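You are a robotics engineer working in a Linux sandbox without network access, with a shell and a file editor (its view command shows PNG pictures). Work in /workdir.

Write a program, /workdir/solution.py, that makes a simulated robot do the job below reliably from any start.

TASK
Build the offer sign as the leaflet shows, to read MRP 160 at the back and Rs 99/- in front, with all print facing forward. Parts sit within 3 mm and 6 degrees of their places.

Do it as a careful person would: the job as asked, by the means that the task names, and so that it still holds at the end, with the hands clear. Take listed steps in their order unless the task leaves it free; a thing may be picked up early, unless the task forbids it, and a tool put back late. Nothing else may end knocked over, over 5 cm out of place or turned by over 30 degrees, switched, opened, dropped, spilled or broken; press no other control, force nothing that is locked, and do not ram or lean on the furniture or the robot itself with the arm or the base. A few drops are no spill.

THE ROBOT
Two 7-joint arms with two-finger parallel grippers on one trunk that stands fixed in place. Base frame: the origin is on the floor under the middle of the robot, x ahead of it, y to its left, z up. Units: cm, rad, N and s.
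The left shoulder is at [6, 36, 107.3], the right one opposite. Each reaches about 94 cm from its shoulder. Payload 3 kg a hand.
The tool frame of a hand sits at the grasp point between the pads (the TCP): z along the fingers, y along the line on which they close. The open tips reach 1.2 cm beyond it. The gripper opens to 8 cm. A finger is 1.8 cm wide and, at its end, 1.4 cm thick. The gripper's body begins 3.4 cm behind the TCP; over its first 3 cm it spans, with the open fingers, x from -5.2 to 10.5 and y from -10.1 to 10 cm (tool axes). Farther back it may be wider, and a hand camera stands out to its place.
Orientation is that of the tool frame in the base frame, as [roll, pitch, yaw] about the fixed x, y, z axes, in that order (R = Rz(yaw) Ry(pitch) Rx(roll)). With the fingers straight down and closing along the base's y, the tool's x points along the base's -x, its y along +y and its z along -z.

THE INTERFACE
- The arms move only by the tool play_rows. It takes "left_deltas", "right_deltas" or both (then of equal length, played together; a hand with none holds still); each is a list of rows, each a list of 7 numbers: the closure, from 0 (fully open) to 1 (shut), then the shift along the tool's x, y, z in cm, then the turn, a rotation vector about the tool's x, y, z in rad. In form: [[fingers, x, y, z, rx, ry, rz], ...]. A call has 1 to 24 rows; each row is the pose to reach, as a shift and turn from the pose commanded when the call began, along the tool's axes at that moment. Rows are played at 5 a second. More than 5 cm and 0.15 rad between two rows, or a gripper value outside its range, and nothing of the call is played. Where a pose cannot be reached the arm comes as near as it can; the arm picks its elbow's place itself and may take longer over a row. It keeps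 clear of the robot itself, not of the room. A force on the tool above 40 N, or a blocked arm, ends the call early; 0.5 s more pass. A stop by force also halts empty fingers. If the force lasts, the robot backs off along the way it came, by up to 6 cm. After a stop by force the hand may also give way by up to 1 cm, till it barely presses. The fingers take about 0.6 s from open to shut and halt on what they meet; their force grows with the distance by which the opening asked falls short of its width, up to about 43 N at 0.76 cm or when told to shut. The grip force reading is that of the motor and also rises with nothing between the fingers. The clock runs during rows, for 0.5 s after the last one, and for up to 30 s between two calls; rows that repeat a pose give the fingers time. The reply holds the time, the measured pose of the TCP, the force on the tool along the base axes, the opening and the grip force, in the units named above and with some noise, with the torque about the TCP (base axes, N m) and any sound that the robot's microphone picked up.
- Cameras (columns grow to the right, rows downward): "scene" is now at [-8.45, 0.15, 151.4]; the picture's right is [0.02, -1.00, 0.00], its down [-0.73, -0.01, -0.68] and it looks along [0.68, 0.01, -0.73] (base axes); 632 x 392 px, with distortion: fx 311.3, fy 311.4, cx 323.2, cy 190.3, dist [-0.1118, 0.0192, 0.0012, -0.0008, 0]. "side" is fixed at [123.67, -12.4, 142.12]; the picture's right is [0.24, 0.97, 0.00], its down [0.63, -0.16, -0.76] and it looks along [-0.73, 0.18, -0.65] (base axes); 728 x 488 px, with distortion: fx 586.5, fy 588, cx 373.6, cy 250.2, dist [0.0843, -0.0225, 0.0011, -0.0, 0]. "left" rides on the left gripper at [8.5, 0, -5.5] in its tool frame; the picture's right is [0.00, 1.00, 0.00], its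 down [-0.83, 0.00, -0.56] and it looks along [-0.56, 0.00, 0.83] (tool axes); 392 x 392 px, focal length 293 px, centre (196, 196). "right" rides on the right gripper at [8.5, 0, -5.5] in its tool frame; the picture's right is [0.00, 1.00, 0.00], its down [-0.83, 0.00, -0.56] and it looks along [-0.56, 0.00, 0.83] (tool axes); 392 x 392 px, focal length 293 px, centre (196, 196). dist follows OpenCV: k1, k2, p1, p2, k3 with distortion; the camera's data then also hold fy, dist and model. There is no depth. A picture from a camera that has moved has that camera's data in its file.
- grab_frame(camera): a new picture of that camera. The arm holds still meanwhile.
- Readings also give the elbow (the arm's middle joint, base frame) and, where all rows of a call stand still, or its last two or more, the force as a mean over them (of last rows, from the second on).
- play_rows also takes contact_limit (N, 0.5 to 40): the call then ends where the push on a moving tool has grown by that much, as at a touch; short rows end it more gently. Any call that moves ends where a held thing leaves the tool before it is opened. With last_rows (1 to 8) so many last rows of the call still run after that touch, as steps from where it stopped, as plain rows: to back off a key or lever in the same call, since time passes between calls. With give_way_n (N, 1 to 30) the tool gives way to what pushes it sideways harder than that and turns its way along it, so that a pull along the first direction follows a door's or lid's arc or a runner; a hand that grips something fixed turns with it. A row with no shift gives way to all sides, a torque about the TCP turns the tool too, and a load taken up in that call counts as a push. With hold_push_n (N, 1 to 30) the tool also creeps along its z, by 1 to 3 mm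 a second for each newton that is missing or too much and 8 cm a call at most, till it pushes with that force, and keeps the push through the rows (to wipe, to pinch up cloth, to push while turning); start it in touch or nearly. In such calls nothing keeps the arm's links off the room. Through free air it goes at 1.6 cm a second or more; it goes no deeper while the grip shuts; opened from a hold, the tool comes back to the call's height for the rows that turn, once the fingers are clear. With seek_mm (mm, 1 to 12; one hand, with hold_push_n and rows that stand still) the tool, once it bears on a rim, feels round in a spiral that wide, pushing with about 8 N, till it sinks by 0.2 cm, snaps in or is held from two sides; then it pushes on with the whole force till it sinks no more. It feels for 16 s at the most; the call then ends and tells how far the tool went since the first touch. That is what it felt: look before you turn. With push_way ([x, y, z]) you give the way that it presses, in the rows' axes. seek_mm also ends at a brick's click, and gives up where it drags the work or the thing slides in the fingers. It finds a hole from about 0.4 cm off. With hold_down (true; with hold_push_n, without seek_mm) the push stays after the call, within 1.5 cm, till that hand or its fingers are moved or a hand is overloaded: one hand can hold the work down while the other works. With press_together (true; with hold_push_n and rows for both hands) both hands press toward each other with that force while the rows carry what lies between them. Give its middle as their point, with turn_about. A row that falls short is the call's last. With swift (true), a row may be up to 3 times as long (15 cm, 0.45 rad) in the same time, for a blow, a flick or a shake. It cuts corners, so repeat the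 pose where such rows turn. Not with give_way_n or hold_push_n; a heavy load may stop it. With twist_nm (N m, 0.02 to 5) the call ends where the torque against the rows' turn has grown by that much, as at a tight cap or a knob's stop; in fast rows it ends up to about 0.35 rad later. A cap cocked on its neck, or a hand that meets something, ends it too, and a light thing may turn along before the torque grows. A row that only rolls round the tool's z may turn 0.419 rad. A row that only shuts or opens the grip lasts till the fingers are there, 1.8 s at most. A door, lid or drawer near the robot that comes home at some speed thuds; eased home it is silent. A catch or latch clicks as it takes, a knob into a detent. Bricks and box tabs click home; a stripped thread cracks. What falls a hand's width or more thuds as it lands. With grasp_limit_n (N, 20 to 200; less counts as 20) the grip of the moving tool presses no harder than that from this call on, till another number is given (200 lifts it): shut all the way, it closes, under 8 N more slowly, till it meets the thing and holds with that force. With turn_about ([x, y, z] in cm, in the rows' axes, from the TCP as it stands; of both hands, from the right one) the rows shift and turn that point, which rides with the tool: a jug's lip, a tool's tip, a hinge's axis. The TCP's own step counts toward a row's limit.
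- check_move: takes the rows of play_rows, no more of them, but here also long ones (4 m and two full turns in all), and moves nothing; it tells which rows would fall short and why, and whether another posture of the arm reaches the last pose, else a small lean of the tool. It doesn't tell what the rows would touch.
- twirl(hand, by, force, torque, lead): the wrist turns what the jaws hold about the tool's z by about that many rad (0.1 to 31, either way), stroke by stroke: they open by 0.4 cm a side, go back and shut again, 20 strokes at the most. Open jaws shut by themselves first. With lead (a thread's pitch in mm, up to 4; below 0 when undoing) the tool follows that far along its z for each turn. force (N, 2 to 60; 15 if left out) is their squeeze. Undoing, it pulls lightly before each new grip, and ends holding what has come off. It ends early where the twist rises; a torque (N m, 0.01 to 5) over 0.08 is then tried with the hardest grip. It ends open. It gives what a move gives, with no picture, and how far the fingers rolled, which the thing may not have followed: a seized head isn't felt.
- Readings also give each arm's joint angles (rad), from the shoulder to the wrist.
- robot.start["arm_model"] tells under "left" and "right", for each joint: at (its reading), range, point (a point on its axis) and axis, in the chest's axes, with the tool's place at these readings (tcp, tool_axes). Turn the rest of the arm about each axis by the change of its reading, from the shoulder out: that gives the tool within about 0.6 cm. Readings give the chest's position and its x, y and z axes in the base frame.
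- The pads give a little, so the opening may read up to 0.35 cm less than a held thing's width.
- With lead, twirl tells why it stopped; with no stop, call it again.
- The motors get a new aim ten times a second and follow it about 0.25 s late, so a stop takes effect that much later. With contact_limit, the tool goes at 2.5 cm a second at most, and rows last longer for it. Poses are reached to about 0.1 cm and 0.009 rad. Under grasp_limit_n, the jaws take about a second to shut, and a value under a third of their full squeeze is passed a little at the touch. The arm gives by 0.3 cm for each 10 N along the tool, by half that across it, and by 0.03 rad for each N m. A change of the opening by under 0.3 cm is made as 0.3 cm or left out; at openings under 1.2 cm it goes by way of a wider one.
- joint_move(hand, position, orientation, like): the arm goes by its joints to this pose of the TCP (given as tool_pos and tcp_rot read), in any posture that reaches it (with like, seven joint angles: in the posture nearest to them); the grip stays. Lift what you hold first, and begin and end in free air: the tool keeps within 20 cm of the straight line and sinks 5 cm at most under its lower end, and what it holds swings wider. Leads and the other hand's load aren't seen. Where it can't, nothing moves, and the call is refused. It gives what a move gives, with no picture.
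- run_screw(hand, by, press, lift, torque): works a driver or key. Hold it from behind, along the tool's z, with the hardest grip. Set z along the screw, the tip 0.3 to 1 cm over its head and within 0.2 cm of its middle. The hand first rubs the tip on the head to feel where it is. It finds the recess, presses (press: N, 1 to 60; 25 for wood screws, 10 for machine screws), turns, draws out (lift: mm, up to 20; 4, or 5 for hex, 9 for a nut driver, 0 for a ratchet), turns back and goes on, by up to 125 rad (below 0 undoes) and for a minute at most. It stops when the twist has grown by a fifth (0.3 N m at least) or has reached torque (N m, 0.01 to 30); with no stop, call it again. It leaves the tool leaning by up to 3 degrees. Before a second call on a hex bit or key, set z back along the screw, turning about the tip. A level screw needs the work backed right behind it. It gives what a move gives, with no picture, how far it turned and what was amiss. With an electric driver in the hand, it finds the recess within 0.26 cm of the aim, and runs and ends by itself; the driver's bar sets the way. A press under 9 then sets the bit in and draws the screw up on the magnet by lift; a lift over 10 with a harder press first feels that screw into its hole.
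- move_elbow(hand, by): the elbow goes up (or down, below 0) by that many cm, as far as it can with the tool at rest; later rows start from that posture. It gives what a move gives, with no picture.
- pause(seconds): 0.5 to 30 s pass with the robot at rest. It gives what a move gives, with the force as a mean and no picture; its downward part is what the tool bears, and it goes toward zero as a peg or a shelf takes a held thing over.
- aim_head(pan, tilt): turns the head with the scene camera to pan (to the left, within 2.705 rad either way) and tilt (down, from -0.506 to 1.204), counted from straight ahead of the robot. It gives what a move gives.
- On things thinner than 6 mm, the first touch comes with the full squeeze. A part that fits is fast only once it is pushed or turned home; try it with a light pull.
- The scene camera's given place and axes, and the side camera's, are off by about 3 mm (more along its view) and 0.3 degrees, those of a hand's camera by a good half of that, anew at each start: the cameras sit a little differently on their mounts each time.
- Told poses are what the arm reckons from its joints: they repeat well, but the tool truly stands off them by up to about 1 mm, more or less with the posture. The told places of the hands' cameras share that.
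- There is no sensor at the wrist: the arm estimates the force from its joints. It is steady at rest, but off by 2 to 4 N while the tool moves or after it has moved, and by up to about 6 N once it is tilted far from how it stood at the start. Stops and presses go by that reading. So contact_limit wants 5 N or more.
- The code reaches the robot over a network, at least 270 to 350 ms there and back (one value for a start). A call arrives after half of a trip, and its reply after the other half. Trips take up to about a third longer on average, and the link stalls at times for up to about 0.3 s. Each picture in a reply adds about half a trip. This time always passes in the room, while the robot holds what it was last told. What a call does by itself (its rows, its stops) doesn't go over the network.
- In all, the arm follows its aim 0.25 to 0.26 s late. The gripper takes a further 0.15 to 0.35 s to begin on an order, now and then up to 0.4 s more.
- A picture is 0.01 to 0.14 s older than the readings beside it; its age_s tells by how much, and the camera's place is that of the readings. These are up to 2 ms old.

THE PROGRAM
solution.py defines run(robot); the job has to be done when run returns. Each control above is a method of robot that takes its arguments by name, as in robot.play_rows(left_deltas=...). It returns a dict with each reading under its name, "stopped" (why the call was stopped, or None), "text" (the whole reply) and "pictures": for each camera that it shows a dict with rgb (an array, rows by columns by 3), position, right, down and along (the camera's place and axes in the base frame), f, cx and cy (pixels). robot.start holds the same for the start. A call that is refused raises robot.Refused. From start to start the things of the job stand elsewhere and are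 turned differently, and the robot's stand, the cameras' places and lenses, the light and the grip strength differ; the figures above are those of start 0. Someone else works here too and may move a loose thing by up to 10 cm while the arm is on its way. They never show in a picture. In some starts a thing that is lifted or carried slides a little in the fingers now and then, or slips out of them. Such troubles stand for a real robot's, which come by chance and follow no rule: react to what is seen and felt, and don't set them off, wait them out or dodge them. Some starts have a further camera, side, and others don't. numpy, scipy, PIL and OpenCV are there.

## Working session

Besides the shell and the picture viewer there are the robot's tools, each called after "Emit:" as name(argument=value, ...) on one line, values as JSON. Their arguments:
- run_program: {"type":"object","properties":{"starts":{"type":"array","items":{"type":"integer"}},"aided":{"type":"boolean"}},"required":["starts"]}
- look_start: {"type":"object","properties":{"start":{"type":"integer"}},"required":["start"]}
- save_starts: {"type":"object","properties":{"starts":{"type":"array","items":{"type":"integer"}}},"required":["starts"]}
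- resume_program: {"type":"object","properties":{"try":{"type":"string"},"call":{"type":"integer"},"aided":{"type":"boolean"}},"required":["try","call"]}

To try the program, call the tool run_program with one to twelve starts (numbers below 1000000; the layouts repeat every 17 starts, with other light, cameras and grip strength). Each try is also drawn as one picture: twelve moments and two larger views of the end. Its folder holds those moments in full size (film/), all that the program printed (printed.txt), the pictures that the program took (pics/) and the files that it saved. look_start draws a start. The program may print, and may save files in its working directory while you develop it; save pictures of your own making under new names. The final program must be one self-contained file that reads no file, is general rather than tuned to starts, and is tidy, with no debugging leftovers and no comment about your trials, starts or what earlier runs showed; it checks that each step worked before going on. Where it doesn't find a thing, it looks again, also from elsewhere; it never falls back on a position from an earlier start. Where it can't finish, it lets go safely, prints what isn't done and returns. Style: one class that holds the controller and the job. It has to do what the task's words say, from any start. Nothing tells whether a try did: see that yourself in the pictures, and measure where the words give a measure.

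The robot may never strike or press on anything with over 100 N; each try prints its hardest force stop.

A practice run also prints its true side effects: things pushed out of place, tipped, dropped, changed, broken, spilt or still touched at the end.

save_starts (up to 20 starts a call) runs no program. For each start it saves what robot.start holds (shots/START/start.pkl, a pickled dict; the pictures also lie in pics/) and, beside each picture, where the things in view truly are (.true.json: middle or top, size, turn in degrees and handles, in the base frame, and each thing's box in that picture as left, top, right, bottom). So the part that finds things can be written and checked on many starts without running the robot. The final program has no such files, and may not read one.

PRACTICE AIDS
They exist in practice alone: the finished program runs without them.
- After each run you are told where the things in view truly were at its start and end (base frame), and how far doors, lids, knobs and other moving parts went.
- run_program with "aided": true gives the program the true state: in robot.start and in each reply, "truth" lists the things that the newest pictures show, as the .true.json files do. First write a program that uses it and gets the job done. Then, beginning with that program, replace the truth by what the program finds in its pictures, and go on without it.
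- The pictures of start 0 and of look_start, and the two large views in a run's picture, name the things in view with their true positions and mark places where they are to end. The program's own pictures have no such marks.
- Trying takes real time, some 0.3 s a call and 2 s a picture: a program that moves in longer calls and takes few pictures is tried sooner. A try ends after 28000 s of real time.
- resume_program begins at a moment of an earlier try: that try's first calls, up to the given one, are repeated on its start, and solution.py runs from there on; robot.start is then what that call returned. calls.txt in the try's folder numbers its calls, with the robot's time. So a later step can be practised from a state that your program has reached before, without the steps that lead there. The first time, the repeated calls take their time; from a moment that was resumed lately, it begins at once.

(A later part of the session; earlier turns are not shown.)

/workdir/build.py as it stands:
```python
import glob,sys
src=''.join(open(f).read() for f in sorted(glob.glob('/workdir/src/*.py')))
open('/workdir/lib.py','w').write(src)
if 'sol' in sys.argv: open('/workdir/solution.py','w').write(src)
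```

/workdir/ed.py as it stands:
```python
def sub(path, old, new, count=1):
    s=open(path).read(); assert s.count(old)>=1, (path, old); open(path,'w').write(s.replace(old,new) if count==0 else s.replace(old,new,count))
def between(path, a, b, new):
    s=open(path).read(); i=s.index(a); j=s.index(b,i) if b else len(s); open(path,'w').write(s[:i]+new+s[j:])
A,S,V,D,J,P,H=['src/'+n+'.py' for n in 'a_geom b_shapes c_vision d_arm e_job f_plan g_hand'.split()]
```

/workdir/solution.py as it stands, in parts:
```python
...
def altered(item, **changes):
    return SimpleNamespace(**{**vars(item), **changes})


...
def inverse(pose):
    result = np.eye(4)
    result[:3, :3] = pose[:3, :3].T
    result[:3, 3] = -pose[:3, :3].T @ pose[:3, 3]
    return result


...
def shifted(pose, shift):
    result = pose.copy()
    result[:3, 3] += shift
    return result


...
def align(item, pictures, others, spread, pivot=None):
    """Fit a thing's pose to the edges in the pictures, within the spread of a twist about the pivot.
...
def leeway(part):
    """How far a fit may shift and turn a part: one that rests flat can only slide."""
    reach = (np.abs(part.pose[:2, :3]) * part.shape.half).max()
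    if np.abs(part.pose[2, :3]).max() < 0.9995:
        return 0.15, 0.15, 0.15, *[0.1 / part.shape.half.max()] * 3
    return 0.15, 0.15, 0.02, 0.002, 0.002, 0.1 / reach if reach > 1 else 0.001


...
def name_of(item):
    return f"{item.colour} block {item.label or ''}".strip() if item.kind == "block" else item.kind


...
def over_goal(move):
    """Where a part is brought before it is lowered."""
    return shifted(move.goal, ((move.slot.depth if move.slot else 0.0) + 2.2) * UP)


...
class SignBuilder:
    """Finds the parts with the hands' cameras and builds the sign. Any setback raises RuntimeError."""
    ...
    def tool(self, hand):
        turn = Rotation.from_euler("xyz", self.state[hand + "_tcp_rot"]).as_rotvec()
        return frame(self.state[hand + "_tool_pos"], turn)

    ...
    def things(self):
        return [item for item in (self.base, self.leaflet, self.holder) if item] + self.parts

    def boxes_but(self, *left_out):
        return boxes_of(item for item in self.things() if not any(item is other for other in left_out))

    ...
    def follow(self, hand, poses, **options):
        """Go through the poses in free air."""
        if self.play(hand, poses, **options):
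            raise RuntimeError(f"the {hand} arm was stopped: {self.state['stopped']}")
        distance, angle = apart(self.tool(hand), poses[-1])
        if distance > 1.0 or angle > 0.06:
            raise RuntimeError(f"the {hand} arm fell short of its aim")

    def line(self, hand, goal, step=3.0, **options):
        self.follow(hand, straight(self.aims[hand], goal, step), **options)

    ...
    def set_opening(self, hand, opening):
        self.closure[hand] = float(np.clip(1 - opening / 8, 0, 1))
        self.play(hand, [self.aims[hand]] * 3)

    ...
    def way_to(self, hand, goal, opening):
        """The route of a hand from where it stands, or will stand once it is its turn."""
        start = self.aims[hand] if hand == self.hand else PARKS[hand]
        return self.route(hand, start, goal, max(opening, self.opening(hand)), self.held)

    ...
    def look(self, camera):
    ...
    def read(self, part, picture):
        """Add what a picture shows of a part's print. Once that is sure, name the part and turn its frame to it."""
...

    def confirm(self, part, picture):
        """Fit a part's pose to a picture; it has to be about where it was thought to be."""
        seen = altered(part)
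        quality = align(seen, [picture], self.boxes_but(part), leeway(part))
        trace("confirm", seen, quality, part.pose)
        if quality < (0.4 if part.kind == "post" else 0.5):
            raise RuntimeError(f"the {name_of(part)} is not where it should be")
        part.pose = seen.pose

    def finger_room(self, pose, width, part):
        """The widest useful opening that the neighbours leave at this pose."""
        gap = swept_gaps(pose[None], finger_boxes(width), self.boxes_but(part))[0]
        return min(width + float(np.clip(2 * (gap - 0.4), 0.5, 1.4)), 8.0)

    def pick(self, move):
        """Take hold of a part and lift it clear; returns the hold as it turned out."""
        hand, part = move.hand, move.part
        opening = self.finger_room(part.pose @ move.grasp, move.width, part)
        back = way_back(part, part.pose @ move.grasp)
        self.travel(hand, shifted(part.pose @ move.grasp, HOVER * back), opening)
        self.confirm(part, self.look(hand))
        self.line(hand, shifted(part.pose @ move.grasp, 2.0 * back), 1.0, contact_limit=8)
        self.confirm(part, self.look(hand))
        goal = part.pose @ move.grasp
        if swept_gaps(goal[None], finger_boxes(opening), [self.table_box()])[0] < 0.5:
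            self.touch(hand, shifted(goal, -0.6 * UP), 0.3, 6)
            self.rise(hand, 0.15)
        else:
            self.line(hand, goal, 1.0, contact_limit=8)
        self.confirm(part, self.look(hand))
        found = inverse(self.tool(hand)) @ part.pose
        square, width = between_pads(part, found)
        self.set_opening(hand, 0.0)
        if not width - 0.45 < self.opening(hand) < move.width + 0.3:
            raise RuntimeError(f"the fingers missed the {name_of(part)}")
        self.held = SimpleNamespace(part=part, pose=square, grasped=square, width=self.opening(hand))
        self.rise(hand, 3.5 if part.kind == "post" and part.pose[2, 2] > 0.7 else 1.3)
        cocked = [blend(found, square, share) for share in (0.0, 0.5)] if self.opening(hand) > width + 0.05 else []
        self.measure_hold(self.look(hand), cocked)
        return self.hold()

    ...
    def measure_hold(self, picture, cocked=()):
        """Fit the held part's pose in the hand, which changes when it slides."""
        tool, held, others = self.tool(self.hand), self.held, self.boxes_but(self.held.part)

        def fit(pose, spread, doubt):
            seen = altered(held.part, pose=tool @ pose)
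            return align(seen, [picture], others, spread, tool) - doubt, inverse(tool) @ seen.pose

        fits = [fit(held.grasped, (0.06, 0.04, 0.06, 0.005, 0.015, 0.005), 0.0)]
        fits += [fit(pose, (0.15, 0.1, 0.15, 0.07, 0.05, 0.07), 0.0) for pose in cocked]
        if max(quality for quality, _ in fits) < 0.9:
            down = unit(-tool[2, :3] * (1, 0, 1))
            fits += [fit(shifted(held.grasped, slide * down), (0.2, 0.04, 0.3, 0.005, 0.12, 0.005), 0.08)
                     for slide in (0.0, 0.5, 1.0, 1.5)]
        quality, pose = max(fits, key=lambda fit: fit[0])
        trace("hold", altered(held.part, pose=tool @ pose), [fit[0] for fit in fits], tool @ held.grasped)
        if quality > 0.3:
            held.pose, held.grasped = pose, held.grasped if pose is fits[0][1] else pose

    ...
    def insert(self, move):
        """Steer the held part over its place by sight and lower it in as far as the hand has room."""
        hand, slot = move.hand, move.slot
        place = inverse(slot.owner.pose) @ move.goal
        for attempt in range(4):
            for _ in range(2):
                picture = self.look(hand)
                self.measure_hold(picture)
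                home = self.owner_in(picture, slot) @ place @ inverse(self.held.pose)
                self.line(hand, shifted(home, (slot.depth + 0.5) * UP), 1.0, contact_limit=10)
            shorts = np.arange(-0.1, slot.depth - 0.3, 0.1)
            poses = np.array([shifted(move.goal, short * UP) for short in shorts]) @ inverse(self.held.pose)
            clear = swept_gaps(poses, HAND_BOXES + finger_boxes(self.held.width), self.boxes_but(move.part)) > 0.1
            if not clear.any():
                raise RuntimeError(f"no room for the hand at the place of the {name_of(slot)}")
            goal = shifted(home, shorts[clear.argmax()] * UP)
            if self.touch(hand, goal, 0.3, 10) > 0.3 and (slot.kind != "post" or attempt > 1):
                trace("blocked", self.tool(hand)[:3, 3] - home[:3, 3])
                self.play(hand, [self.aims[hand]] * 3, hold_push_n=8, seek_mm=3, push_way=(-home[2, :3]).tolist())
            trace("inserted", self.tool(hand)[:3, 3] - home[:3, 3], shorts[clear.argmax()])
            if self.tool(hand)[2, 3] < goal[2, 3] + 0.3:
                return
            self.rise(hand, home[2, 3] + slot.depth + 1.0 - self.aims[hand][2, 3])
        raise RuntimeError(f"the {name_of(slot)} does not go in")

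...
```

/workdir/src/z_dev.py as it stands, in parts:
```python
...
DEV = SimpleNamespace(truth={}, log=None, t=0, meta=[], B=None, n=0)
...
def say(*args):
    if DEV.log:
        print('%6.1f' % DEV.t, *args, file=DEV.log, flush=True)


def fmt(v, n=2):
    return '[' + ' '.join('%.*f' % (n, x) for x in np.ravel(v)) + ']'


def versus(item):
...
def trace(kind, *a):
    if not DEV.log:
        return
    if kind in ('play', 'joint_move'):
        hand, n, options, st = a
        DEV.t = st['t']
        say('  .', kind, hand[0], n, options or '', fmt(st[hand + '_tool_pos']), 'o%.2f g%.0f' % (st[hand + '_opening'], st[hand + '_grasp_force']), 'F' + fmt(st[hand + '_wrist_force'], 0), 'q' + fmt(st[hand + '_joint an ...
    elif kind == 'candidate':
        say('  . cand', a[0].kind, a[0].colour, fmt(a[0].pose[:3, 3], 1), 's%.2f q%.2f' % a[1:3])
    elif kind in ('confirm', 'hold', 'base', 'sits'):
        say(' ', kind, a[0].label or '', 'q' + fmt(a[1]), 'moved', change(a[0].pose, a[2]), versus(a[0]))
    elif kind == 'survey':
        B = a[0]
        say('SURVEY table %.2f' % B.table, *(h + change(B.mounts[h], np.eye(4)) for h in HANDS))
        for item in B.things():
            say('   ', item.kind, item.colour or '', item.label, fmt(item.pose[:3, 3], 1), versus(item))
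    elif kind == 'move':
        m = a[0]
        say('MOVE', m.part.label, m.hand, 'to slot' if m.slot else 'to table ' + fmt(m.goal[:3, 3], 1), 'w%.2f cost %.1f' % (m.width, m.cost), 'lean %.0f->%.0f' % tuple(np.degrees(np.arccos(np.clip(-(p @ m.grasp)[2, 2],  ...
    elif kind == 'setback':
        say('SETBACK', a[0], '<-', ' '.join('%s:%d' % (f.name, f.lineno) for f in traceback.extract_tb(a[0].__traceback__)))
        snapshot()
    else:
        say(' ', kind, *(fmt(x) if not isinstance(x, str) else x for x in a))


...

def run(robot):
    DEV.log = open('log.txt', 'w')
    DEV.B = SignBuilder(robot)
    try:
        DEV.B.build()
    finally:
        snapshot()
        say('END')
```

Emit:
run_program(starts=[34,36,38,39], aided=true)

```text
start 34: the program ran to its end; ended at 697 s after 382 calls; force stops 0; side effects: none; picture: runs/018_start34/film.png
truly, at the start (base frame, cm): sign base middle [62.2, 2.1, 76.9], turned -57.0 degrees; red word block middle [83.9, -4.4, 76.3], turned -61.0 degrees; white one block middle [68.1, -12.4, 76.3], turned -22.0 degrees; white six block middle [76.9, 0.7, 76.3], turned 115.0 degrees; white zero block middle [48.1, 11.6, 76.3], turned 179.0 degrees; green word block middle [42.8, 10.4, 76.3], turned -35.0 degrees; yellow nine block middle [83.1, 3.2, 76.3], turned 120.0 degrees; yellow nine block middle [43.1, 2.1, 76.3], turned 148.0 degrees; yellow stroke block middle [69.2, 21.8, 76.3], turned 5.0 degrees; sign post middle [78.9, 15.8, 79.3], turned -110.0 degrees; sign post middle [83.4, 14.2, 79.3], turned -110.0 degrees; sign header middle [52.4, 21.6, 77.1], turned -5.0 degrees; sign leaflet middle [62.7, 36.5, 87.3], turned 2.0 degrees; white eight block middle [48.2, 1.5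, 76.3], turned -4.0 degrees; yellow five block middle [77.5, 8.5, 76.3], turned -2.0 degrees
truly, at the end (base frame, cm): sign base middle [62.0, 1.8, 76.9], turned -58.0 degrees; red word block middle [58.9, 7.7, 80.9], turned -58.0 degrees; white one block middle [61.3, 3.9, 80.9], turned -57.0 degrees; white six block middle [63.6, 0.2, 80.9], turned -58.0 degrees; white zero block middle [65.9, -3.5, 80.9], turned -58.0 degrees; green word block middle [55.0, 5.2, 77.1], turned -58.0 degrees; yellow nine block middle [59.7, -2.2, 77.1], turned -58.0 degrees; yellow nine block middle [57.4, 1.5, 77.1], turned -58.0 degrees; yellow stroke block middle [62.1, -5.9, 77.1], turned -59.0 degrees; sign post middle [61.9, 10.0, 81.5], turned 153.0 degrees; sign post middle [69.4, -1.8, 81.5], turned 123.0 degrees; sign header middle [65.7, 4.1, 87.6], turned -58.0 degrees; sign leaflet middle [62.7, 36.5, 87.3], turned 2.0 degrees
The sign is built.

start 36: the program ran to its end; ended at 743 s after 427 calls; force stops 1, the hardest at 40 N; side effects: none; picture: runs/018_start36/film.png
truly, at the start (base frame, cm): sign base middle [63.6, 7.9, 76.9], turned 2.0 degrees; red word block middle [84.2, 9.5, 76.3], turned 166.0 degrees; white one block middle [62.5, -0.7, 76.3], turned 179.0 degrees; white six block middle [73.4, -4.8, 76.3], turned 122.0 degrees; white zero block middle [48.6, 8.2, 76.3], turned -89.0 degrees; green word block middle [44.6, 16.7, 76.3], turned -177.0 degrees; yellow nine block middle [65.3, -9.1, 76.3], turned 151.0 degrees; yellow nine block middle [48.1, -2.6, 76.3], turned 144.0 degrees; yellow stroke block middle [87.1, 20.6, 76.3], turned 56.0 degrees; sign post middle [76.8, 18.0, 79.3], turned -89.0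 degrees; sign post middle [81.6, 18.1, 79.3], turned -89.0 degrees; sign header middle [60.3, 18.3, 77.1], turned -2.0 degrees; sign leaflet middle [66.1, 35.6, 87.3], turned 5.0 degrees; white eight block middle [48.2, 1.5, 76.3], turned -4.0 degrees; yellow five block middle [77.5, 8.5, 76.3], turned -2.0 degrees; post holder middle [79.2, 18.1, 75.5], turned 91.0 degrees
truly, at the end (base frame, cm): sign base middle [63.6, 7.9, 76.9], turned 2.0 degrees; red word block middle [57.0, 8.2, 80.9], turned 2.0 degrees; white one block middle [61.4, 8.3, 80.9], turned 2.0 degrees; white six block middle [65.7, 8.4, 80.9], turned 2.0 degrees; white zero block middle [70.2, 8.6, 80.9], turned 1.0 degrees; green word block middle [57.0, 3.7, 77.1], turned 2.0 degrees; yellow nine block middle [61.5, 3.7, 77.1], turned 2.0 degrees; yellow nine block middle [65.9, 3.9, 77.1], turned 1.0 degrees; yellow stroke block middle [70.3, 4.0, 77.1], turned 2.0 degrees; sign post middle [56.5, 12.0, 81.5], turned 15.0 degrees; sign post middle [70.5, 12.4, 81.5], turned 106.0 degrees; sign header middle [63.5, 12.2, 87.6], turned 1.0 degrees; sign leaflet middle [66.1, 35.6, 87.3], turned 5.0 degrees
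The sign is built.

start 38: the program ran to its end; ended at 574 s after 342 calls; force stops 0; side effects: none; picture: runs/018_start38/film.png
truly, at the start (base frame, cm): sign base middle [63.6, 2.4, 76.9], turned -2.0 degrees; red word block middle [48.0, 1.3, 76.3], turned 107.0 degrees; white one block middle [41.4, -3.0, 76.3], turned 143.0 degrees; white six block middle [83.6, -4.0, 76.3], turned 47.0 degrees; white zero block middle [61.3, -11.1, 76.3], turned 101.0 degrees; green word block middle [55.4, -13.3, 76.3], turned 145.0 degrees; yellow nine block middle [67.9, -11.3, 76.3], turned 42.0 degrees; yellow nine block middle [44.1, 19.1, 76.3], turned 162.0 degrees; yellow stroke block middle [87.6, 16.9, 76.3], turned -129.0 degrees; sign post middle [69.6, 18.1, 79.3], turned -95.0 degrees; sign post middle [74.4, 17.7, 79.3], turned -95.0 degrees; sign header middle [52.0, 13.3, 77.1], turned 6.0 degrees; sign leaflet middle [68.8, 32.7, 87.3], turned -3.0 degrees; post holder middle [72.0, 17.9, 75.5], turned 85.0 degrees; white eight block middle [48.2, -3.5, 76.3], turned -4.0 degrees; yellow five block middle [77.5, 3.5, 76.3], turned -2.0 degrees
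truly, at the end (base frame, cm): sign base middle [63.4, 2.4, 76.9], turned -2.0 degrees; red word block middle [56.9, 3.1, 80.9], turned -2.0 degrees; white one block middle [61.3, 3.0, 80.9], turned -2.0 degrees; white six block middle [65.7, 2.8, 80.9], turned -3.0 degrees; white zero block middle [70.0, 2.6, 80.9], turned -3.0 degrees; green word block middle [56.7, -1.5, 77.1], turned -2.0 degrees; yellow nine block middle [61.1, -1.6, 77.1], turned -2.0 degrees; yellow nine block middle [65.5, -1.7, 77.1], turned -2.0 degrees; yellow stroke block middle [69.9, -1.9, 77.1], turned -3.0 degrees; sign post middle [70.6, 6.4, 81.5], turned -151.0 degrees; sign post middle [56.6, 7.0, 81.5], turned -151.0 degrees; sign header middle [63.6, 6.7, 87.6], turned -3.0 degrees; sign leaflet middle [68.8, 32.7, 87.3], turned -3.0 degrees
The sign is built.

start 39: the program ran to its end; ended at 499 s after 301 calls; force stops 0; side effects: none; picture: runs/018_start39/film.png
truly, at the start (base frame, cm): sign base middle [62.5, 5.9, 76.9], turned -5.0 degrees; red word block middle [50.3, -6.6, 76.3], turned -102.0 degrees; white one block middle [43.8, 9.9, 76.3], turned 11.0 degrees; white six block middle [72.2, -9.8, 76.3], turned -59.0 degrees; white zero block middle [41.1, -6.5, 76.3], turned 75.0 degrees; green word block middle [72.7, -3.9, 76.3], turned 1.0 degrees; yellow nine block middle [75.9, 3.4, 76.3], turned -73.0 degrees; yellow nine block middle [60.2, -8.2, 76.3], turned 102.0 degrees; yellow stroke block middle [82.8, 4.5, 76.3], turned -92.0 degrees; sign post middle [74.0, 16.9, 79.3], turned -93.0 degrees; sign post middle [78.8, 16.7, 79.3], turned -93.0 degrees; sign header middle [52.7, 17.4, 77.1], turned -5.0 degrees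; sign leaflet middle [67.2, 31.6, 87.3], turned 0.0 degrees; white eight block middle [48.2, 1.5, 76.3], turned -4.0 degrees; post holder middle [76.4, 16.8, 75.5], turned 87.0 degrees
truly, at the end (base frame, cm): sign base middle [62.5, 5.9, 76.9], turned -5.0 degrees; red word block middle [56.0, 7.1, 80.9], turned -5.0 degrees; white one block middle [60.4, 6.6, 80.9], turned -5.0 degrees; white six block middle [64.8, 6.2, 80.9], turned -5.0 degrees; white zero block middle [69.1, 5.8, 80.9], turned -5.0 degrees; green word block middle [55.5, 2.5, 77.1], turned -5.0 degrees; yellow nine block middle [64.3, 1.6, 77.1], turned -5.0 degrees; yellow nine block middle [59.9, 2.0, 77.1], turned -5.0 degrees; yellow stroke block middle [68.7, 1.2, 77.1], turned -6.0 degrees; sign post middle [69.9, 9.5, 81.5], turned -155.0 degrees; sign post middle [56.0, 10.8, 81.5], turned -173.0 degrees; sign header middle [62.9, 10.2, 87.6], turned -5.0 degrees; sign leaflet middle [67.2, 31.6, 87.3], turned 0.0 degrees
The sign is built.
```

```bash
cd /workdir; ls runs/018_start36; for s in 34 36 38 39; do echo == $s; grep -E 'SETBACK|SURVEY' runs/018_start$s/log.txt | cut -c1-200; echo blocked $(grep -c blocked runs/018_start$s/log.txt) inserted $(grep -c inserted runs/018_start$s/log.txt) elbowmax $(grep ' play l' runs/018_start$s/log.txt | grep -oE '\] e-?[0-9]+' | tr -d ']e ' | sort -n | tail -1) elbowcalls $(grep -c ' elbow ' runs/018_start$s/log.txt) jm $(grep -c joint_move runs/018_start$s/log.txt); done; grep -B8 -A3 SETBACK runs/018_start36/log.txt | cut -c1-210
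```

```text
calls.txt
film
film.png
log.txt
meta.pkl
pics
printed.txt
solution.py
== 34
 128.7 SURVEY table 74.10 left[0.07 0.03 -0.00][-0.1 0.0 0.1] right[0.27 0.12 0.07][-0.2 0.2 0.1]
blocked 2 inserted 11 elbowmax 36 elbowcalls 26 jm 0
== 36
 168.6 SURVEY table 73.87 left[-0.04 0.02 0.18][0.0 -0.0 -0.1] right[-0.09 0.20 -0.08][-0.1 -0.0 0.0]
blocked 6 inserted 13 elbowmax 36 elbowcalls 28 jm 0
== 38
 127.4 SURVEY table 73.97 left[0.07 -0.07 0.12][-0.1 -0.1 0.1] right[0.14 -0.01 -0.16][-0.1 0.1 -0.0]
blocked 4 inserted 11 elbowmax 36 elbowcalls 14 jm 0
== 39
  84.5 SURVEY table 74.01 left[0.02 -0.04 0.02][0.1 0.0 0.1] right[-0.07 -0.02 -0.03][0.0 0.0 0.0]
blocked 4 inserted 11 elbowmax 36 elbowcalls 10 jm 0
```

View /workdir/runs/018_start36/film.png

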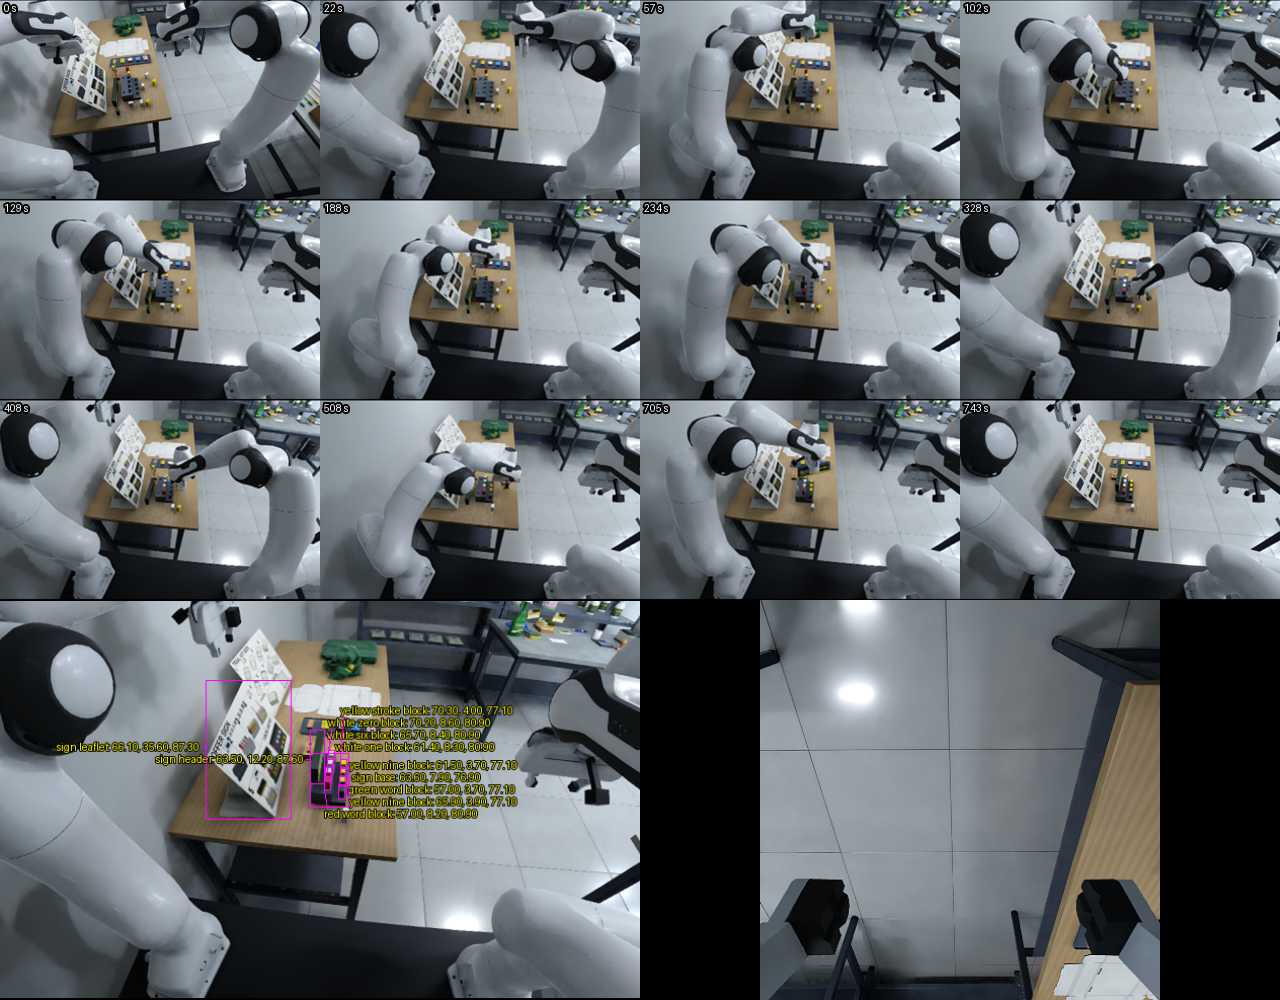

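```bash
cd /workdir && grep -E ' play ' runs/018_start36/log.txt | grep -vE 'changed by as' | grep -E 'stopped|block' | cut -c1-260; cat > sm.sh <<'E'
#!/bin/bash
# compact summary of a run's log
grep -E 'SETBACK|MOVE|blocked|inserted|SURVEY|END' $1/log.txt | sed -E 's/ +/ /g' | cut -c1-${2:-150}
E
./sm.sh runs/018_start36 | tail -32; head -c 600 runs/018_start36/calls.txt
```

```text
 240.6   . play l 3 {'hold_push_n': 8, 'seek_mm': 3, 'push_way': [-0.004209836344746303, 0.00016666095314427922, 0.9999911247116534]} [61.37 8.39 82.67] o1.75 g29 F[-1 -1 -0] q[0.8 0.6 -0.4 1.9 0.3 0.7 0.3] e20 stopped in row 3 (left hand): it sank and bears a
 378.2   . play r 3 {'hold_push_n': 8, 'seek_mm': 3, 'push_way': [-0.003967235232983498, -0.00042049037888222495, 0.999992042084559]} [57.00 3.37 79.46] o1.71 g28 F[-1 0 2] q[0.4 0.7 0.2 1.9 -0.2 0.6 -2.4] e-24 stopped in row 3 (right hand): it sank and bears 
 420.0   . play r 3 {'hold_push_n': 8, 'seek_mm': 3, 'push_way': [0.006899372176677834, 0.00033421360127469917, 0.9999761431978442]} [61.44 3.55 79.46] o1.75 g28 F[-1 1 2] q[0.2 0.8 0.5 1.7 -0.5 0.7 -2.3] e-27 stopped in row 3 (right hand): it sank and bears a
 462.5   . play r 3 {'hold_push_n': 8, 'seek_mm': 3, 'push_way': [0.00472371377958859, 0.00035488958821801536, 0.9999887802278129]} [65.84 3.72 79.50] o1.75 g28 F[0 -2 2] q[0.3 0.9 0.4 1.5 -0.4 0.8 -2.4] e-25 stopped in row 3 (right hand): it sank and bears ag
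 529.8   . play l 3 {'hold_push_n': 8, 'seek_mm': 3, 'push_way': [-0.003363526939459884, 0.00031369866696579076, 0.9999942941235583]} [70.33 3.93 79.75] o1.75 g28 F[-0 -0 1] q[0.5 0.9 -0.0 1.4 0.0 0.8 0.5] e23 stopped in row 3 (left hand): the force on the too
 578.7   . play l 3 {'hold_push_n': 8, 'seek_mm': 3, 'push_way': [0.03584202699048434, 0.002512546113335079, 0.9993543096486055]} [56.46 12.06 84.64] o1.22 g28 F[0 0 0] q[0.6 0.4 -0.1 2.2 0.0 0.5 1.5] e26 stopped in row 3 (left hand): it sank and bears again, 
 236.9 blocked [0.08 0.04 1.16]
 240.6 inserted [-0.07 0.03 0.05] [-0.10]
 244.2 MOVE 6 left to slot w1.80 cost 0.8 lean 0->0
 268.0 inserted [0.00 0.02 0.12] [-0.10]
 272.0 MOVE 0 right to table [57.0 -3.0 76.2] w2.80 cost 4.2 lean 0->0
 313.3 MOVE 0 right to slot w1.80 cost 0.7 lean 0->0
 338.6 inserted [-0.01 0.03 0.15] [-0.10]
 342.8 MOVE Rs right to slot w1.80 cost 3.8 lean 0->0
 373.6 blocked [-0.06 0.04 1.03]
 378.2 inserted [-0.27 -0.11 0.05] [0.40]
 381.9 MOVE 9 right to slot w1.80 cost 3.8 lean 0->0
 415.6 blocked [-0.05 -0.02 0.97]
 420.0 inserted [-0.15 -0.07 0.21] [0.60]
 423.8 MOVE 9 right to slot w1.80 cost 4.5 lean 0->0
 459.5 blocked [0.00 0.00 1.04]
 462.5 inserted [-0.12 -0.02 0.27] [0.60]
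 466.3 MOVE /- left to table [69.0 -6.0 76.2] w2.22 cost 12.6 lean 10->10
 496.7 MOVE /- left to table [69.0 -6.0 76.2] w1.85 cost 0.0 lean 0->0
 510.3 MOVE /- left to slot w1.80 cost 3.8 lean 0->0
 528.2 blocked [0.09 0.06 0.95]
 529.8 inserted [0.13 0.04 0.43] [0.50]
 533.4 MOVE post left to slot w1.20 cost 0.5 lean 0->0
 559.5 inserted [0.04 0.03 0.87] [-0.10]
 566.9 inserted [-0.01 0.02 1.06] [-0.10]
 574.9 blocked [-0.02 0.04 0.84]
 578.7 inserted [-0.08 0.18 -0.15] [-0.10]
 582.3 MOVE post left to slot w1.20 cost 0.9 lean 0->0
 617.7 inserted [-0.01 -0.03 0.07] [-0.10]
 621.5 MOVE None left to table [63.0 -6.0 77.0] w2.40 cost 6.5 lean 10->10
 682.6 MOVE BLEACH left to slot w2.40 cost 1.0 lean 0->0
 714.1 inserted [-0.02 -0.04 0.09] [-0.10]
 743.1 END
1 1.4 s play_rows
2 4.9 s play_rows
3 6.3 s play_rows
4 8.7 s play_rows
5 10.2 s aim_head
6 10.5 s grab_frame
7 13.3 s play_rows
8 13.6 s grab_frame
9 16.5 s play_rows
10 16.8 s grab_frame
11 20.1 s play_rows
12 22.3 s play_rows
13 22.6 s grab_frame
14 23.9 s move_elbow
15 26.2 s play_rows
16 27.5 s move_elbow
17 29.9 s play_rows
18 30.2 s grab_frame
19 31.7 s move_elbow
20 34.7 s play_rows
21 35.0 s grab_frame
22 37.6 s play_rows
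23 39.8 s play_rows
24 40.1 s grab_frame
25 41.6 s move_elbow
26 43.8 s play_rows
27 46.2 s play_rows
28 48.8 s play_rows
29 49.1 s grab_frame
30 51.5 s play_rows
31
```

```bash
cd /workdir && L=runs/018_start36/log.txt; awk '$1>=515 && $1<=580' $L | grep -v picture | sed -E "s/'push_way[^}]*//; s/ +/ /g; s/q\[[-0-9. ]{25,}\] e-?[0-9]+//; s/stopped in row/STOP/" | cut -c1-170; awk '$1>=60 && $1<=170' $L | grep -vE ' play | cand |picture' | cut -c1-120 | tail -17
```

```text
 517.0 . play l 2 {'contact_limit': 8} [69.00 -5.76 78.50] o3.15 g0 F[0 1 0]  
 517.0 confirm /- q[0.93] moved [0.07 -0.01 0.00][0.0 -0.0 -0.5] err [0.21 0.10 -0.13] yaw -0.7 tilt 0.0/0
 519.3 . play l 3 [68.99 -5.75 78.50] o1.75 g28 F[0 1 -0]  
 520.5 . play l 2 [69.02 -5.78 79.81] o1.75 g28 F[1 -1 -1]  
 520.5 hold /- q[0.95] moved [-0.02 0.05 0.02][0.0 0.2 -0.0] err [0.21 0.08 -0.11] yaw -0.2 tilt 0.2/0
 522.9 . play l 5 [70.14 3.68 82.69] o1.75 g28 F[0 0 -0]  
 522.9 hold /- q[0.88 0.74 0.71 0.64 0.63] moved [0.05 0.09 0.02][0.2 -0.5 -0.0] err [0.10 -0.02 -0.12] yaw -0.3 tilt 0.6/0
 522.9 base q[0.86] moved [0.02 0.11 0.02][0.0 0.0 -0.2] err [-0.00 0.11 -0.11] yaw -0.5 tilt 0.0/0
 524.9 . play l 2 {'contact_limit': 10} [70.22 3.83 81.08] o1.75 g28 F[-0 1 -0]  
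 524.9 hold /- q[0.91] moved [-0.01 0.03 -0.00][0.0 0.0 -0.0] err [0.20 0.06 -0.15] yaw -0.3 tilt 0.4/1
 524.9 base q[0.79] moved [-0.00 0.09 0.02][0.0 0.0 -0.1] err [-0.02 0.09 -0.11] yaw -0.4 tilt 0.0/0
 526.4 . play l 1 {'contact_limit': 10} [70.18 3.93 81.04] o1.75 g28 F[-0 1 -1]  
 528.2 . play l 5 {'contact_limit': 10} [70.29 3.95 80.27] o1.75 g28 F[-1 2 7]  
 528.2 blocked [0.09 0.06 0.95]
 529.8 . play l 3 {'hold_push_n': 8, 'seek_mm': 3, } [70.33 3.93 79.75] o1.75 g28 F[-0 -0 1]  STOP 3 (left hand): the force on the tool passed its limit a 
 529.8 inserted [0.13 0.04 0.43] [0.50]
 531.4 . play l 3 [70.33 3.95 79.76] o2.24 g0 F[-0 0 -0]  
 533.4 . play l 6 [70.28 3.98 85.78] o2.24 g0 F[1 0 -1]  
 533.4 base q[0.87] moved [0.13 0.10 0.02][0.0 0.0 -0.3] err [0.11 0.10 -0.11] yaw -0.6 tilt 0.0/0
 533.4 sits /- q[1.00] moved [-0.01 0.10 -0.05][-0.4 -0.2 -0.1] err [0.11 0.01 -0.16] yaw -0.7 tilt 0.4/0
 533.4 MOVE post left to slot w1.20 cost 0.5 lean 0->0
 538.0 . play l 8 [76.88 18.23 88.34] o2.62 g0 F[-1 -0 0]  
 538.0 confirm post q[0.95] moved [0.09 -0.11 0.00][0.0 0.0 0.0] err [0.19 0.05 -0.20] yaw -0.4 tilt 0.0/0
 540.9 . play l 4 {'contact_limit': 8} [77.01 18.04 84.41] o2.62 g0 F[-1 -0 1]  
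 540.9 confirm post q[1.00] moved [0.09 -0.10 0.01][0.0 0.0 0.0] err [0.28 -0.05 -0.19] yaw -0.4 tilt 0.0/0
 543.0 . play l 3 {'contact_limit': 8} [77.09 17.97 82.39] o2.62 g0 F[-0 2 1]  
 543.0 confirm post q[0.91] moved [0.10 -0.13 0.01][0.0 0.0 0.0] err [0.38 -0.18 -0.18] yaw -0.4 tilt 0.0/0
 545.2 . play l 3 [77.09 17.97 82.40] o1.22 g28 F[-1 1 1]  
 546.8 . play l 4 [77.09 17.98 85.87] o1.22 g27 F[1 0 -0]  
 546.8 hold post q[0.72 0.83 0.79 0.55 0.59] moved [-0.12 0.21 -0.04][2.2 1.9 0.0] err [0.20 -0.03 -0.24] yaw -0.5 tilt 2.9/0
 550.1 . play l 9 [67.54 15.14 91.93] o1.22 g28 F[1 0 -0]  
 552.8 . play l 9 [56.58 11.96 89.99] o1.22 g28 F[-0 0 1]  
 552.8 hold post q[0.84 0.79 0.76 0.38 0.44] moved [0.09 0.00 0.02][0.3 -0.5 -0.0] err [0.18 0.28 -0.10] yaw -0.6 tilt 0.6/3
 552.8 base q[0.88] moved [-0.01 -0.07 0.05][0.0 -0.0 -0.2] err [0.10 0.03 -0.09] yaw -0.8 tilt 0.0/0
 554.8 . play l 2 {'contact_limit': 10} [56.54 11.90 88.19] o1.22 g28 F[-1 0 1]  
 554.8 hold post q[0.87 0.76 0.59 0.39 0.50] moved [0.08 0.02 0.04][0.4 -0.4 -0.0] err [0.10 0.24 -0.18] yaw -0.6 tilt 0.2/2
 554.8 base q[0.88] moved [-0.04 -0.04 0.05][-0.0 -0.0 0.0] err [0.07 0.06 -0.08] yaw -0.6 tilt 0.0/0
 556.3 . play l 1 {'contact_limit': 10} [56.54 11.91 88.21] o1.22 g28 F[-1 0 2]  
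 559.5 . play l 12 {'contact_limit': 10} [56.55 11.94 85.61] o1.22 g29 F[0 2 1]  STOP 12 (left hand): the force on the tool changed by as muc 
 559.5 inserted [0.04 0.03 0.87] [-0.10]
 561.1 . play l 4 [56.52 11.91 88.67] o1.22 g28 F[0 0 -1]  
 561.1 hold post q[0.90] moved [0.06 0.08 0.07][0.7 -0.4 -0.0] err [0.17 0.27 -0.18] yaw -0.6 tilt 0.1/3
 561.1 base q[0.84] moved [-0.03 -0.03 0.05][-0.0 -0.0 0.1] err [0.08 0.06 -0.08] yaw -0.5 tilt 0.0/0
 562.6 . play l 1 {'contact_limit': 10} [56.54 11.81 88.24] o1.22 g28 F[1 -0 -0]  
 562.6 hold post q[0.91] moved [0.06 0.07 0.04][0.8 -0.4 -0.0] err [0.19 0.26 -0.13] yaw -0.6 tilt 0.1/3
 562.6 base q[0.89] moved [-0.01 -0.02 0.05][-0.0 -0.0 0.2] err [0.11 0.08 -0.08] yaw -0.4 tilt 0.0/0
 564.1 . play l 1 {'contact_limit': 10} [56.54 11.82 88.22] o1.22 g28 F[0 0 0]  
 566.9 . play l 12 {'contact_limit': 10} [56.54 11.91 85.80] o1.22 g28 F[-1 2 0]  STOP 10 (left hand): the force on the tool changed by as muc 
 566.9 inserted [-0.01 0.02 1.06] [-0.10]
 568.3 . play l 3 [56.49 11.93 88.75] o1.22 g28 F[-1 0 -2]  
 568.3 hold post q[0.88 0.80 0.77 0.49 0.48] moved [0.08 0.07 0.05][0.8 -0.5 -0.0] err [0.15 0.28 -0.11] yaw -0.2 tilt 0.2/3
 568.3 base q[0.87] moved [-0.04 -0.06 0.04][-0.0 -0.0 -0.1] err [0.07 0.04 -0.09] yaw -0.7 tilt 0.0/0
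 569.9 . play l 1 {'contact_limit': 10} [56.52 11.87 88.25] o1.22 g27 F[0 1 -1]  
 569.9 hold post q[0.89 0.84 0.69 0.57 0.52] moved [0.08 0.04 0.00][0.8 -0.5 -0.0] err [0.18 0.20 -0.16] yaw -0.6 tilt 0.2/3
 569.9 base q[0.88] moved [-0.01 -0.06 0.06][-0.0 -0.0 0.1] err [0.10 0.03 -0.07] yaw -0.5 tilt 0.0/0
 571.7 . play l 1 {'contact_limit': 10} [56.50 11.90 88.30] o1.22 g28 F[-0 1 -1]  
 574.9 . play l 13 {'contact_limit': 10} [56.52 11.92 85.63] o1.22 g28 F[0 1 1]  STOP 12 (left hand): the force on the tool changed by as muc 
 574.9 blocked [-0.02 0.04 0.84]
 578.7 . play l 3 {'hold_push_n': 8, 'seek_mm': 3, } [56.46 12.06 84.64] o1.22 g28 F[0 0 0]  STOP 3 (left hand): it sank and bears again, or is held from 
 578.7 inserted [-0.08 0.18 -0.15] [-0.10]
 168.6     base  None [63.6 8.0 76.8] err [0.02 0.07 -0.13] yaw -0.6 tilt 0.0/0
 168.6     leaflet  None [66.6 35.9 87.1] err [0.48 0.28 -0.25] yaw -1.0 tilt 0.0/0
 168.6     holder  None [79.3 18.2 75.3] err [0.09 0.07 -0.19] yaw 179.5 tilt 0.0/0
 168.6     header green None [60.4 18.4 77.0] err [15.78 1.70 0.66] yaw -5.4 tilt 0.1/0
 168.6     block red MRP [84.3 9.5 76.1] err [0.09 -0.03 -0.16] yaw 1.9 tilt 0.0/0
 168.6     block green Rs [44.7 16.7 76.2] err [0.12 -0.01 -0.12] yaw 1.2 tilt 0.0/0
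 168.6     block white 6 [73.4 -4.9 76.2] err [0.01 -0.06 -0.10] yaw -0.6 tilt 0.0/0
 168.6     block white 1 [62.5 -0.7 76.2] err [0.03 -0.03 -0.07] yaw -0.9 tilt 0.0/0
 168.6     block white 8 [48.2 1.5 76.2] err [0.02 0.02 -0.06] yaw 0.1 tilt 0.0/0
 168.6     block white 0 [48.8 8.3 76.2] err [0.18 0.05 -0.05] yaw -1.1 tilt 0.0/0
 168.6     block yellow 5 [77.5 8.5 76.2] err [0.03 0.03 -0.13] yaw -0.6 tilt 0.0/0
 168.6     block yellow 9 [65.3 -9.2 76.2] err [0.04 -0.05 -0.09] yaw 0.6 tilt 0.0/0
 168.6     block yellow 9 [48.1 -2.6 76.2] err [0.05 -0.02 -0.07] yaw -0.1 tilt 0.0/0
 168.6     block yellow /- [87.1 20.7 76.2] err [0.01 0.10 -0.13] yaw -0.6 tilt 0.0/0
 168.6     post grey post [76.9 18.2 79.1] err [0.09 0.16 -0.20] yaw -0.4 tilt 0.0/0
 168.6     post grey post [81.7 18.2 79.1] err [0.09 0.11 -0.20] yaw -0.4 tilt 0.0/0
 168.6 MOVE MRP left to slot w2.11 cost 3.5 lean 10->10
```

```bash
cd /workdir && python - <<'E'
from ed import *
between(H,'    def confirm(','    def finger_room(','''    def confirm(self, part, earlier=()):
        """Look at a part, which has to be about where it was thought to be, and fit its pose; returns the pictures."""
        seen, others, pictures = altered(part), self.boxes_but(part), [*earlier, self.look(self.hand)]
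        quality = align(seen, pictures[-1:], others, leeway(part))
        if quality < (0.4 if part.kind == "post" else 0.5):
            trace("confirm", seen, quality, part.pose)
            raise RuntimeError(f"the {name_of(part)} is not where it should be")
        if earlier:
            align(seen, pictures, others, np.maximum(leeway(part), (0, 0, 0.15, 0, 0, 0)))
        trace("confirm", seen, quality, part.pose)
        part.pose = seen.pose
        return pictures

''')
sub(H,'''        self.confirm(part, self.look(hand))
        self.line(hand, shifted(part.pose @ move.grasp, 2.0 * back), 1.0, contact_limit=8)
        self.confirm(part, self.look(hand))
''','''        pictures = self.confirm(part)
        self.line(hand, shifted(part.pose @ move.grasp, 2.0 * back), 1.0, contact_limit=8)
        pictures = self.confirm(part, pictures)
''')
sub(H,'''        self.confirm(part, self.look(hand))
        found =''','''        self.confirm(part, pictures)
        found =''')
sub(H,'self.confirm(part, self.look(hand))','self.confirm(part)')
sub(H,'''            fits += [fit(shifted(held.grasped, slide * down), (0.2, 0.04, 0.3, 0.005, 0.12, 0.005), 0.08)
                     for slide in (0.0, 0.5, 1.0, 1.5)]
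''','''            fits += [fit(shifted(held.grasped, slide * down), spread, doubt) for slide in (0.0, 0.5, 1.0, 1.5)
                     for spread, doubt in (((0.06, 0.04, 0.25, 0.005, 0.015, 0.005), 0.05),
                                           ((0.2, 0.04, 0.3, 0.005, 0.12, 0.005), 0.15))]
''')
sub(H,'if self.tool(hand)[2, 3] < goal[2, 3] + 0.3:','if self.tool(hand)[2, 3] < max(goal[2, 3] + 0.3, home[2, 3] + slot.depth / 2):')
s=open('src/z_dev.py').read()
s=s.replace("def run(robot):\n    DEV.log = open('log.txt', 'w')\n    DEV.B = SignBuilder(robot)",'''DROPS = 0
DROP_KINDS = ('block', 'post', 'header')
DROP_CHANCE = 0.3


class Clumsy(SignBuilder):
    left = None

    def put(self, move):
        if self.left is None:
            self.left, self.random = DROPS, np.random.default_rng(int(1000 * abs(self.robot.start['right_tool_pos'][0] + self.robot.start['left_tool_pos'][1])))
        if self.left and move.part.kind in DROP_KINDS and self.random.random() < DROP_CHANCE:
            poses = self.way_to(move.hand, over_goal(move) @ inverse(self.held.pose), 0.0)
            if poses:
                self.left -= 1
                self.follow(move.hand, poses[:1 + int(self.random.random() * len(poses))])
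                say('DROP', move.part.label, fmt((self.tool(move.hand) @ self.held.pose)[:3, 3], 1))
                held, self.held = self.held, None
                self.set_opening(move.hand, held.width + 0.5)
                self.held = held
                self.set_opening(move.hand, 0.0)
        super().put(move)


def run(robot):
    DEV.log = open('log.txt', 'w')
    DEV.B = Clumsy(robot)''')
s=s.replace("        for item in B.things():\n            say('   ', item.kind, item.colour or '', item.label, fmt(item.pose[:3, 3], 1), versus(item))","""        for item in B.things():
            say('   ', item.kind, item.colour or '', item.label, fmt(item.pose[:3, 3], 1), versus(item))
            if item.pose[2, 2] < .99 or not item.label and item.colour: say('ODD', item.kind, item.colour, item.label, fmt(item.pose[:3, 3], 1), 'up' + fmt(item.pose[2, :3]), versus(item))
        for t in DEV.truth:
            if t['tilt'] > 5 and 'leaflet' not in t['name']: say('TRUE', t['name'], t['centre'], t['tilt'])""")
open('src/z_dev.py','w').write(s)
E
sed -i "s/SETBACK|MOVE|blocked|inserted|SURVEY|END/SETBACK|MOVE|DROP|ODD|TRUE|END/" sm.sh
python build.py sol; sed -i 's/^DROPS = 0/DROPS = 3/' solution.py
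```

```text
(no output)
```

Emit:
run_program(starts=[35,37,40], aided=true)

```text
start 35: the program ran to its end; ended at 1716 s after 942 calls; force stops 0; side effects: none; picture: runs/019_start35/film.png
truly, at the start (base frame, cm): sign base middle [50.2, 6.0, 76.9], turned -107.0 degrees; red word block middle [68.4, -4.6, 76.3], turned 8.0 degrees; white one block middle [62.4, -2.6, 76.3], turned -42.0 degrees; white six block middle [76.2, -15.7, 76.3], turned 146.0 degrees; white zero block middle [63.5, -9.1, 76.3], turned -80.0 degrees; green word block middle [54.1, -13.4, 76.3], turned -28.0 degrees; yellow nine block middle [43.2, -11.4, 76.3], turned -132.0 degrees; yellow nine block middle [32.4, -12.4, 76.3], turned 73.0 degrees; yellow stroke block middle [41.0, -16.9, 76.3], turned -19.0 degrees; sign post middle [64.4, 15.0, 79.3], turned -82.0 degrees; sign post middle [69.2, 15.6, 79.3], turned -82.0 degrees; sign header middle [34.6, 9.6, 77.1], turned 65.0 degrees; sign leaflet middle [52.9, 34.6, 87.3], turned 10.0 degrees; post holder middle [66.8, 15.3, 75.5], turned 98.0 degrees; yellow five block middle [67.5, 3.5, 76.3], turned -2.0 degrees; white eight block middle [38.2, -3.5, 76.3], turned -4.0 degrees
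truly, at the end (base frame, cm): sign base middle [50.2, 6.0, 76.9], turned -107.0 degrees; red word block middle [52.6, 12.2, 80.9], turned -108.0 degrees; white one block middle [51.3, 8.0, 80.9], turned -107.0 degrees; white six block middle [50.0, 3.8, 80.9], turned -107.0 degrees; white zero block middle [48.7, -0.5, 80.9], turned -107.0 degrees; green word block middle [48.2, 13.6, 77.1], turned -108.0 degrees; yellow nine block middle [46.9, 9.4, 77.1], turned -108.0 degrees; yellow nine block middle [45.6, 5.2, 77.1], turned -108.0 degrees; yellow stroke block middle [44.3, 0.9, 77.1], turned -107.0 degrees; sign post middle [56.4, 11.4, 81.5], turned -92.0 degrees; sign post middle [58.4, 3.9, 74.6], turned -41.0 degrees; sign header middle [34.6, 9.6, 77.1], turned 65.0 degrees; sign leaflet middle [52.9, 34.6, 87.3], turned 10.0 degrees
Setback: the part slipped out of the fingers.
Setback: the part slipped out of the fingers.
Setback: the part slipped out of the fingers.
Setback: the yellow block 9 is not where it should be.
Setback: the yellow block 9 lies badly in the fingers.
Setback: the yellow block 9 lies badly in the fingers.
Setback: the part slipped out of the fingers.
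Setback: the part slipped out of the fingers.
Setback: no way to take hold of the post.
Setback: no way to take hold of the post.
Setback: no way to take hold of the post.
Setback: no way to take hold of the post.
Setback: no way to take hold of the post.
Setback: no way to take hold of the post.
Setback: no way to take hold of the post.
Not in place: post, header.

start 37: the program ran to its end; ended at 989 s after 552 calls; force stops 0; side effects: none; picture: runs/019_start37/film.png
truly, at the start (base frame, cm): sign base middle [61.4, 10.6, 76.9], turned -2.0 degrees; red word block middle [62.9, -7.6, 76.3], turned -163.0 degrees; white one block middle [54.9, -3.5, 76.3], turned -71.0 degrees; white six block middle [62.8, 20.6, 76.3], turned 127.0 degrees; white zero block middle [83.1, -10.1, 76.3], turned 151.0 degrees; green word block middle [42.0, -2.7, 76.3], turned 80.0 degrees; yellow nine block middle [73.0, -10.3, 76.3], turned -95.0 degrees; yellow nine block middle [59.8, -1.9, 76.3], turned -155.0 degrees; yellow stroke block middle [68.3, -4.3, 76.3], turned -150.0 degrees; sign post middle [75.4, 16.9, 79.3], turned -103.0 degrees; sign post middle [80.1, 15.8, 79.3], turned -103.0 degrees; sign header middle [43.0, 13.4, 77.1], turned -56.0 degrees; sign leaflet middle [66.0, 38.0, 87.3], turned -2.0 degrees; white eight block middle [48.2, 1.5, 76.3], turned -4.0 degrees; yellow five block middle [77.5, 8.5, 76.3], turned -2.0 degrees; post holder middle [77.8, 16.4, 75.5], turned 77.0 degrees
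truly, at the end (base frame, cm): sign base middle [61.4, 10.6, 76.9], turned -2.0 degrees; red word block middle [54.8, 11.3, 80.9], turned -2.0 degrees; white one block middle [59.2, 11.2, 80.9], turned -2.0 degrees; white six block middle [63.6, 11.0, 80.9], turned -3.0 degrees; white zero block middle [68.1, 10.9, 80.9], turned -2.0 degrees; green word block middle [54.7, 6.8, 77.1], turned -2.0 degrees; yellow nine block middle [59.1, 6.6, 77.1], turned -2.0 degrees; yellow nine block middle [63.5, 6.4, 77.1], turned -2.0 degrees; yellow stroke block middle [67.9, 6.3, 77.1], turned -2.0 degrees; sign post middle [54.6, 15.1, 81.5], turned 13.0 degrees; sign post middle [68.5, 14.7, 81.6], turned 54.0 degrees; sign header middle [61.6, 15.0, 87.6], turned -2.0 degrees; sign leaflet middle [66.0, 38.0, 87.3], turned -2.0 degrees
Setback: the part slipped out of the fingers.
Setback: the part slipped out of the fingers.
Setback: the part slipped out of the fingers.
The sign is built.

start 40: the program ran to its end; ended at 1057 s after 563 calls; force stops 0; side effects: none; picture: runs/019_start40/film.png
truly, at the start (base frame, cm): sign base middle [57.8, 7.1, 76.9], turned 0.0 degrees; red word block middle [77.3, -8.4, 76.3], turned -159.0 degrees; white one block middle [49.5, -7.0, 76.3], turned -53.0 degrees; white six block middle [63.0, -6.8, 76.3], turned 2.0 degrees; white zero block middle [44.3, 17.3, 76.3], turned 112.0 degrees; green word block middle [71.6, -6.3, 76.3], turned -127.0 degrees; yellow nine block middle [71.6, 2.0, 76.3], turned 131.0 degrees; yellow nine block middle [54.9, 17.3, 76.3], turned 1.0 degrees; yellow stroke block middle [78.8, -3.5, 76.3], turned -151.0 degrees; sign post middle [67.3, 19.6, 79.3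], turned -66.0 degrees; sign post middle [71.7, 21.5, 79.3], turned -66.0 degrees; sign header middle [47.8, 23.7, 77.1], turned -8.0 degrees; sign leaflet middle [58.0, 40.4, 87.3], turned 5.0 degrees; white eight block middle [43.2, 1.5, 76.3], turned -4.0 degrees; yellow five block middle [72.5, 8.5, 76.3], turned -2.0 degrees; post holder middle [69.5, 20.6, 75.5], turned 114.0 degrees
truly, at the end (base frame, cm): sign base middle [57.7, 7.0, 76.9], turned 0.0 degrees; red word block middle [51.1, 7.5, 80.9], turned 0.0 degrees; white one block middle [55.5, 7.5, 80.9], turned 0.0 degrees; white six block middle [59.9, 7.5, 80.9], turned 1.0 degrees; white zero block middle [64.3, 7.5, 80.9], turned 0.0 degrees; green word block middle [51.1, 2.9, 77.1], turned 0.0 degrees; yellow nine block middle [55.6, 2.9, 77.1], turned 0.0 degrees; yellow nine block middle [60.0, 2.9, 77.1], turned 0.0 degrees; yellow stroke block middle [64.4, 3.0, 77.1], turned 0.0 degrees; sign post middle [64.7, 11.3, 81.5], turned 80.0 degrees; sign post middle [50.7, 11.2, 81.5], turned -55.0 degrees; sign header middle [57.7, 11.2, 87.6], turned 0.0 degrees; sign leaflet middle [58.0, 40.4, 87.3], turned 5.0 degrees
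Setback: the part slipped out of the fingers.
Setback: the part slipped out of the fingers.
Setback: the part slipped out of the fingers.
The sign is built.
```

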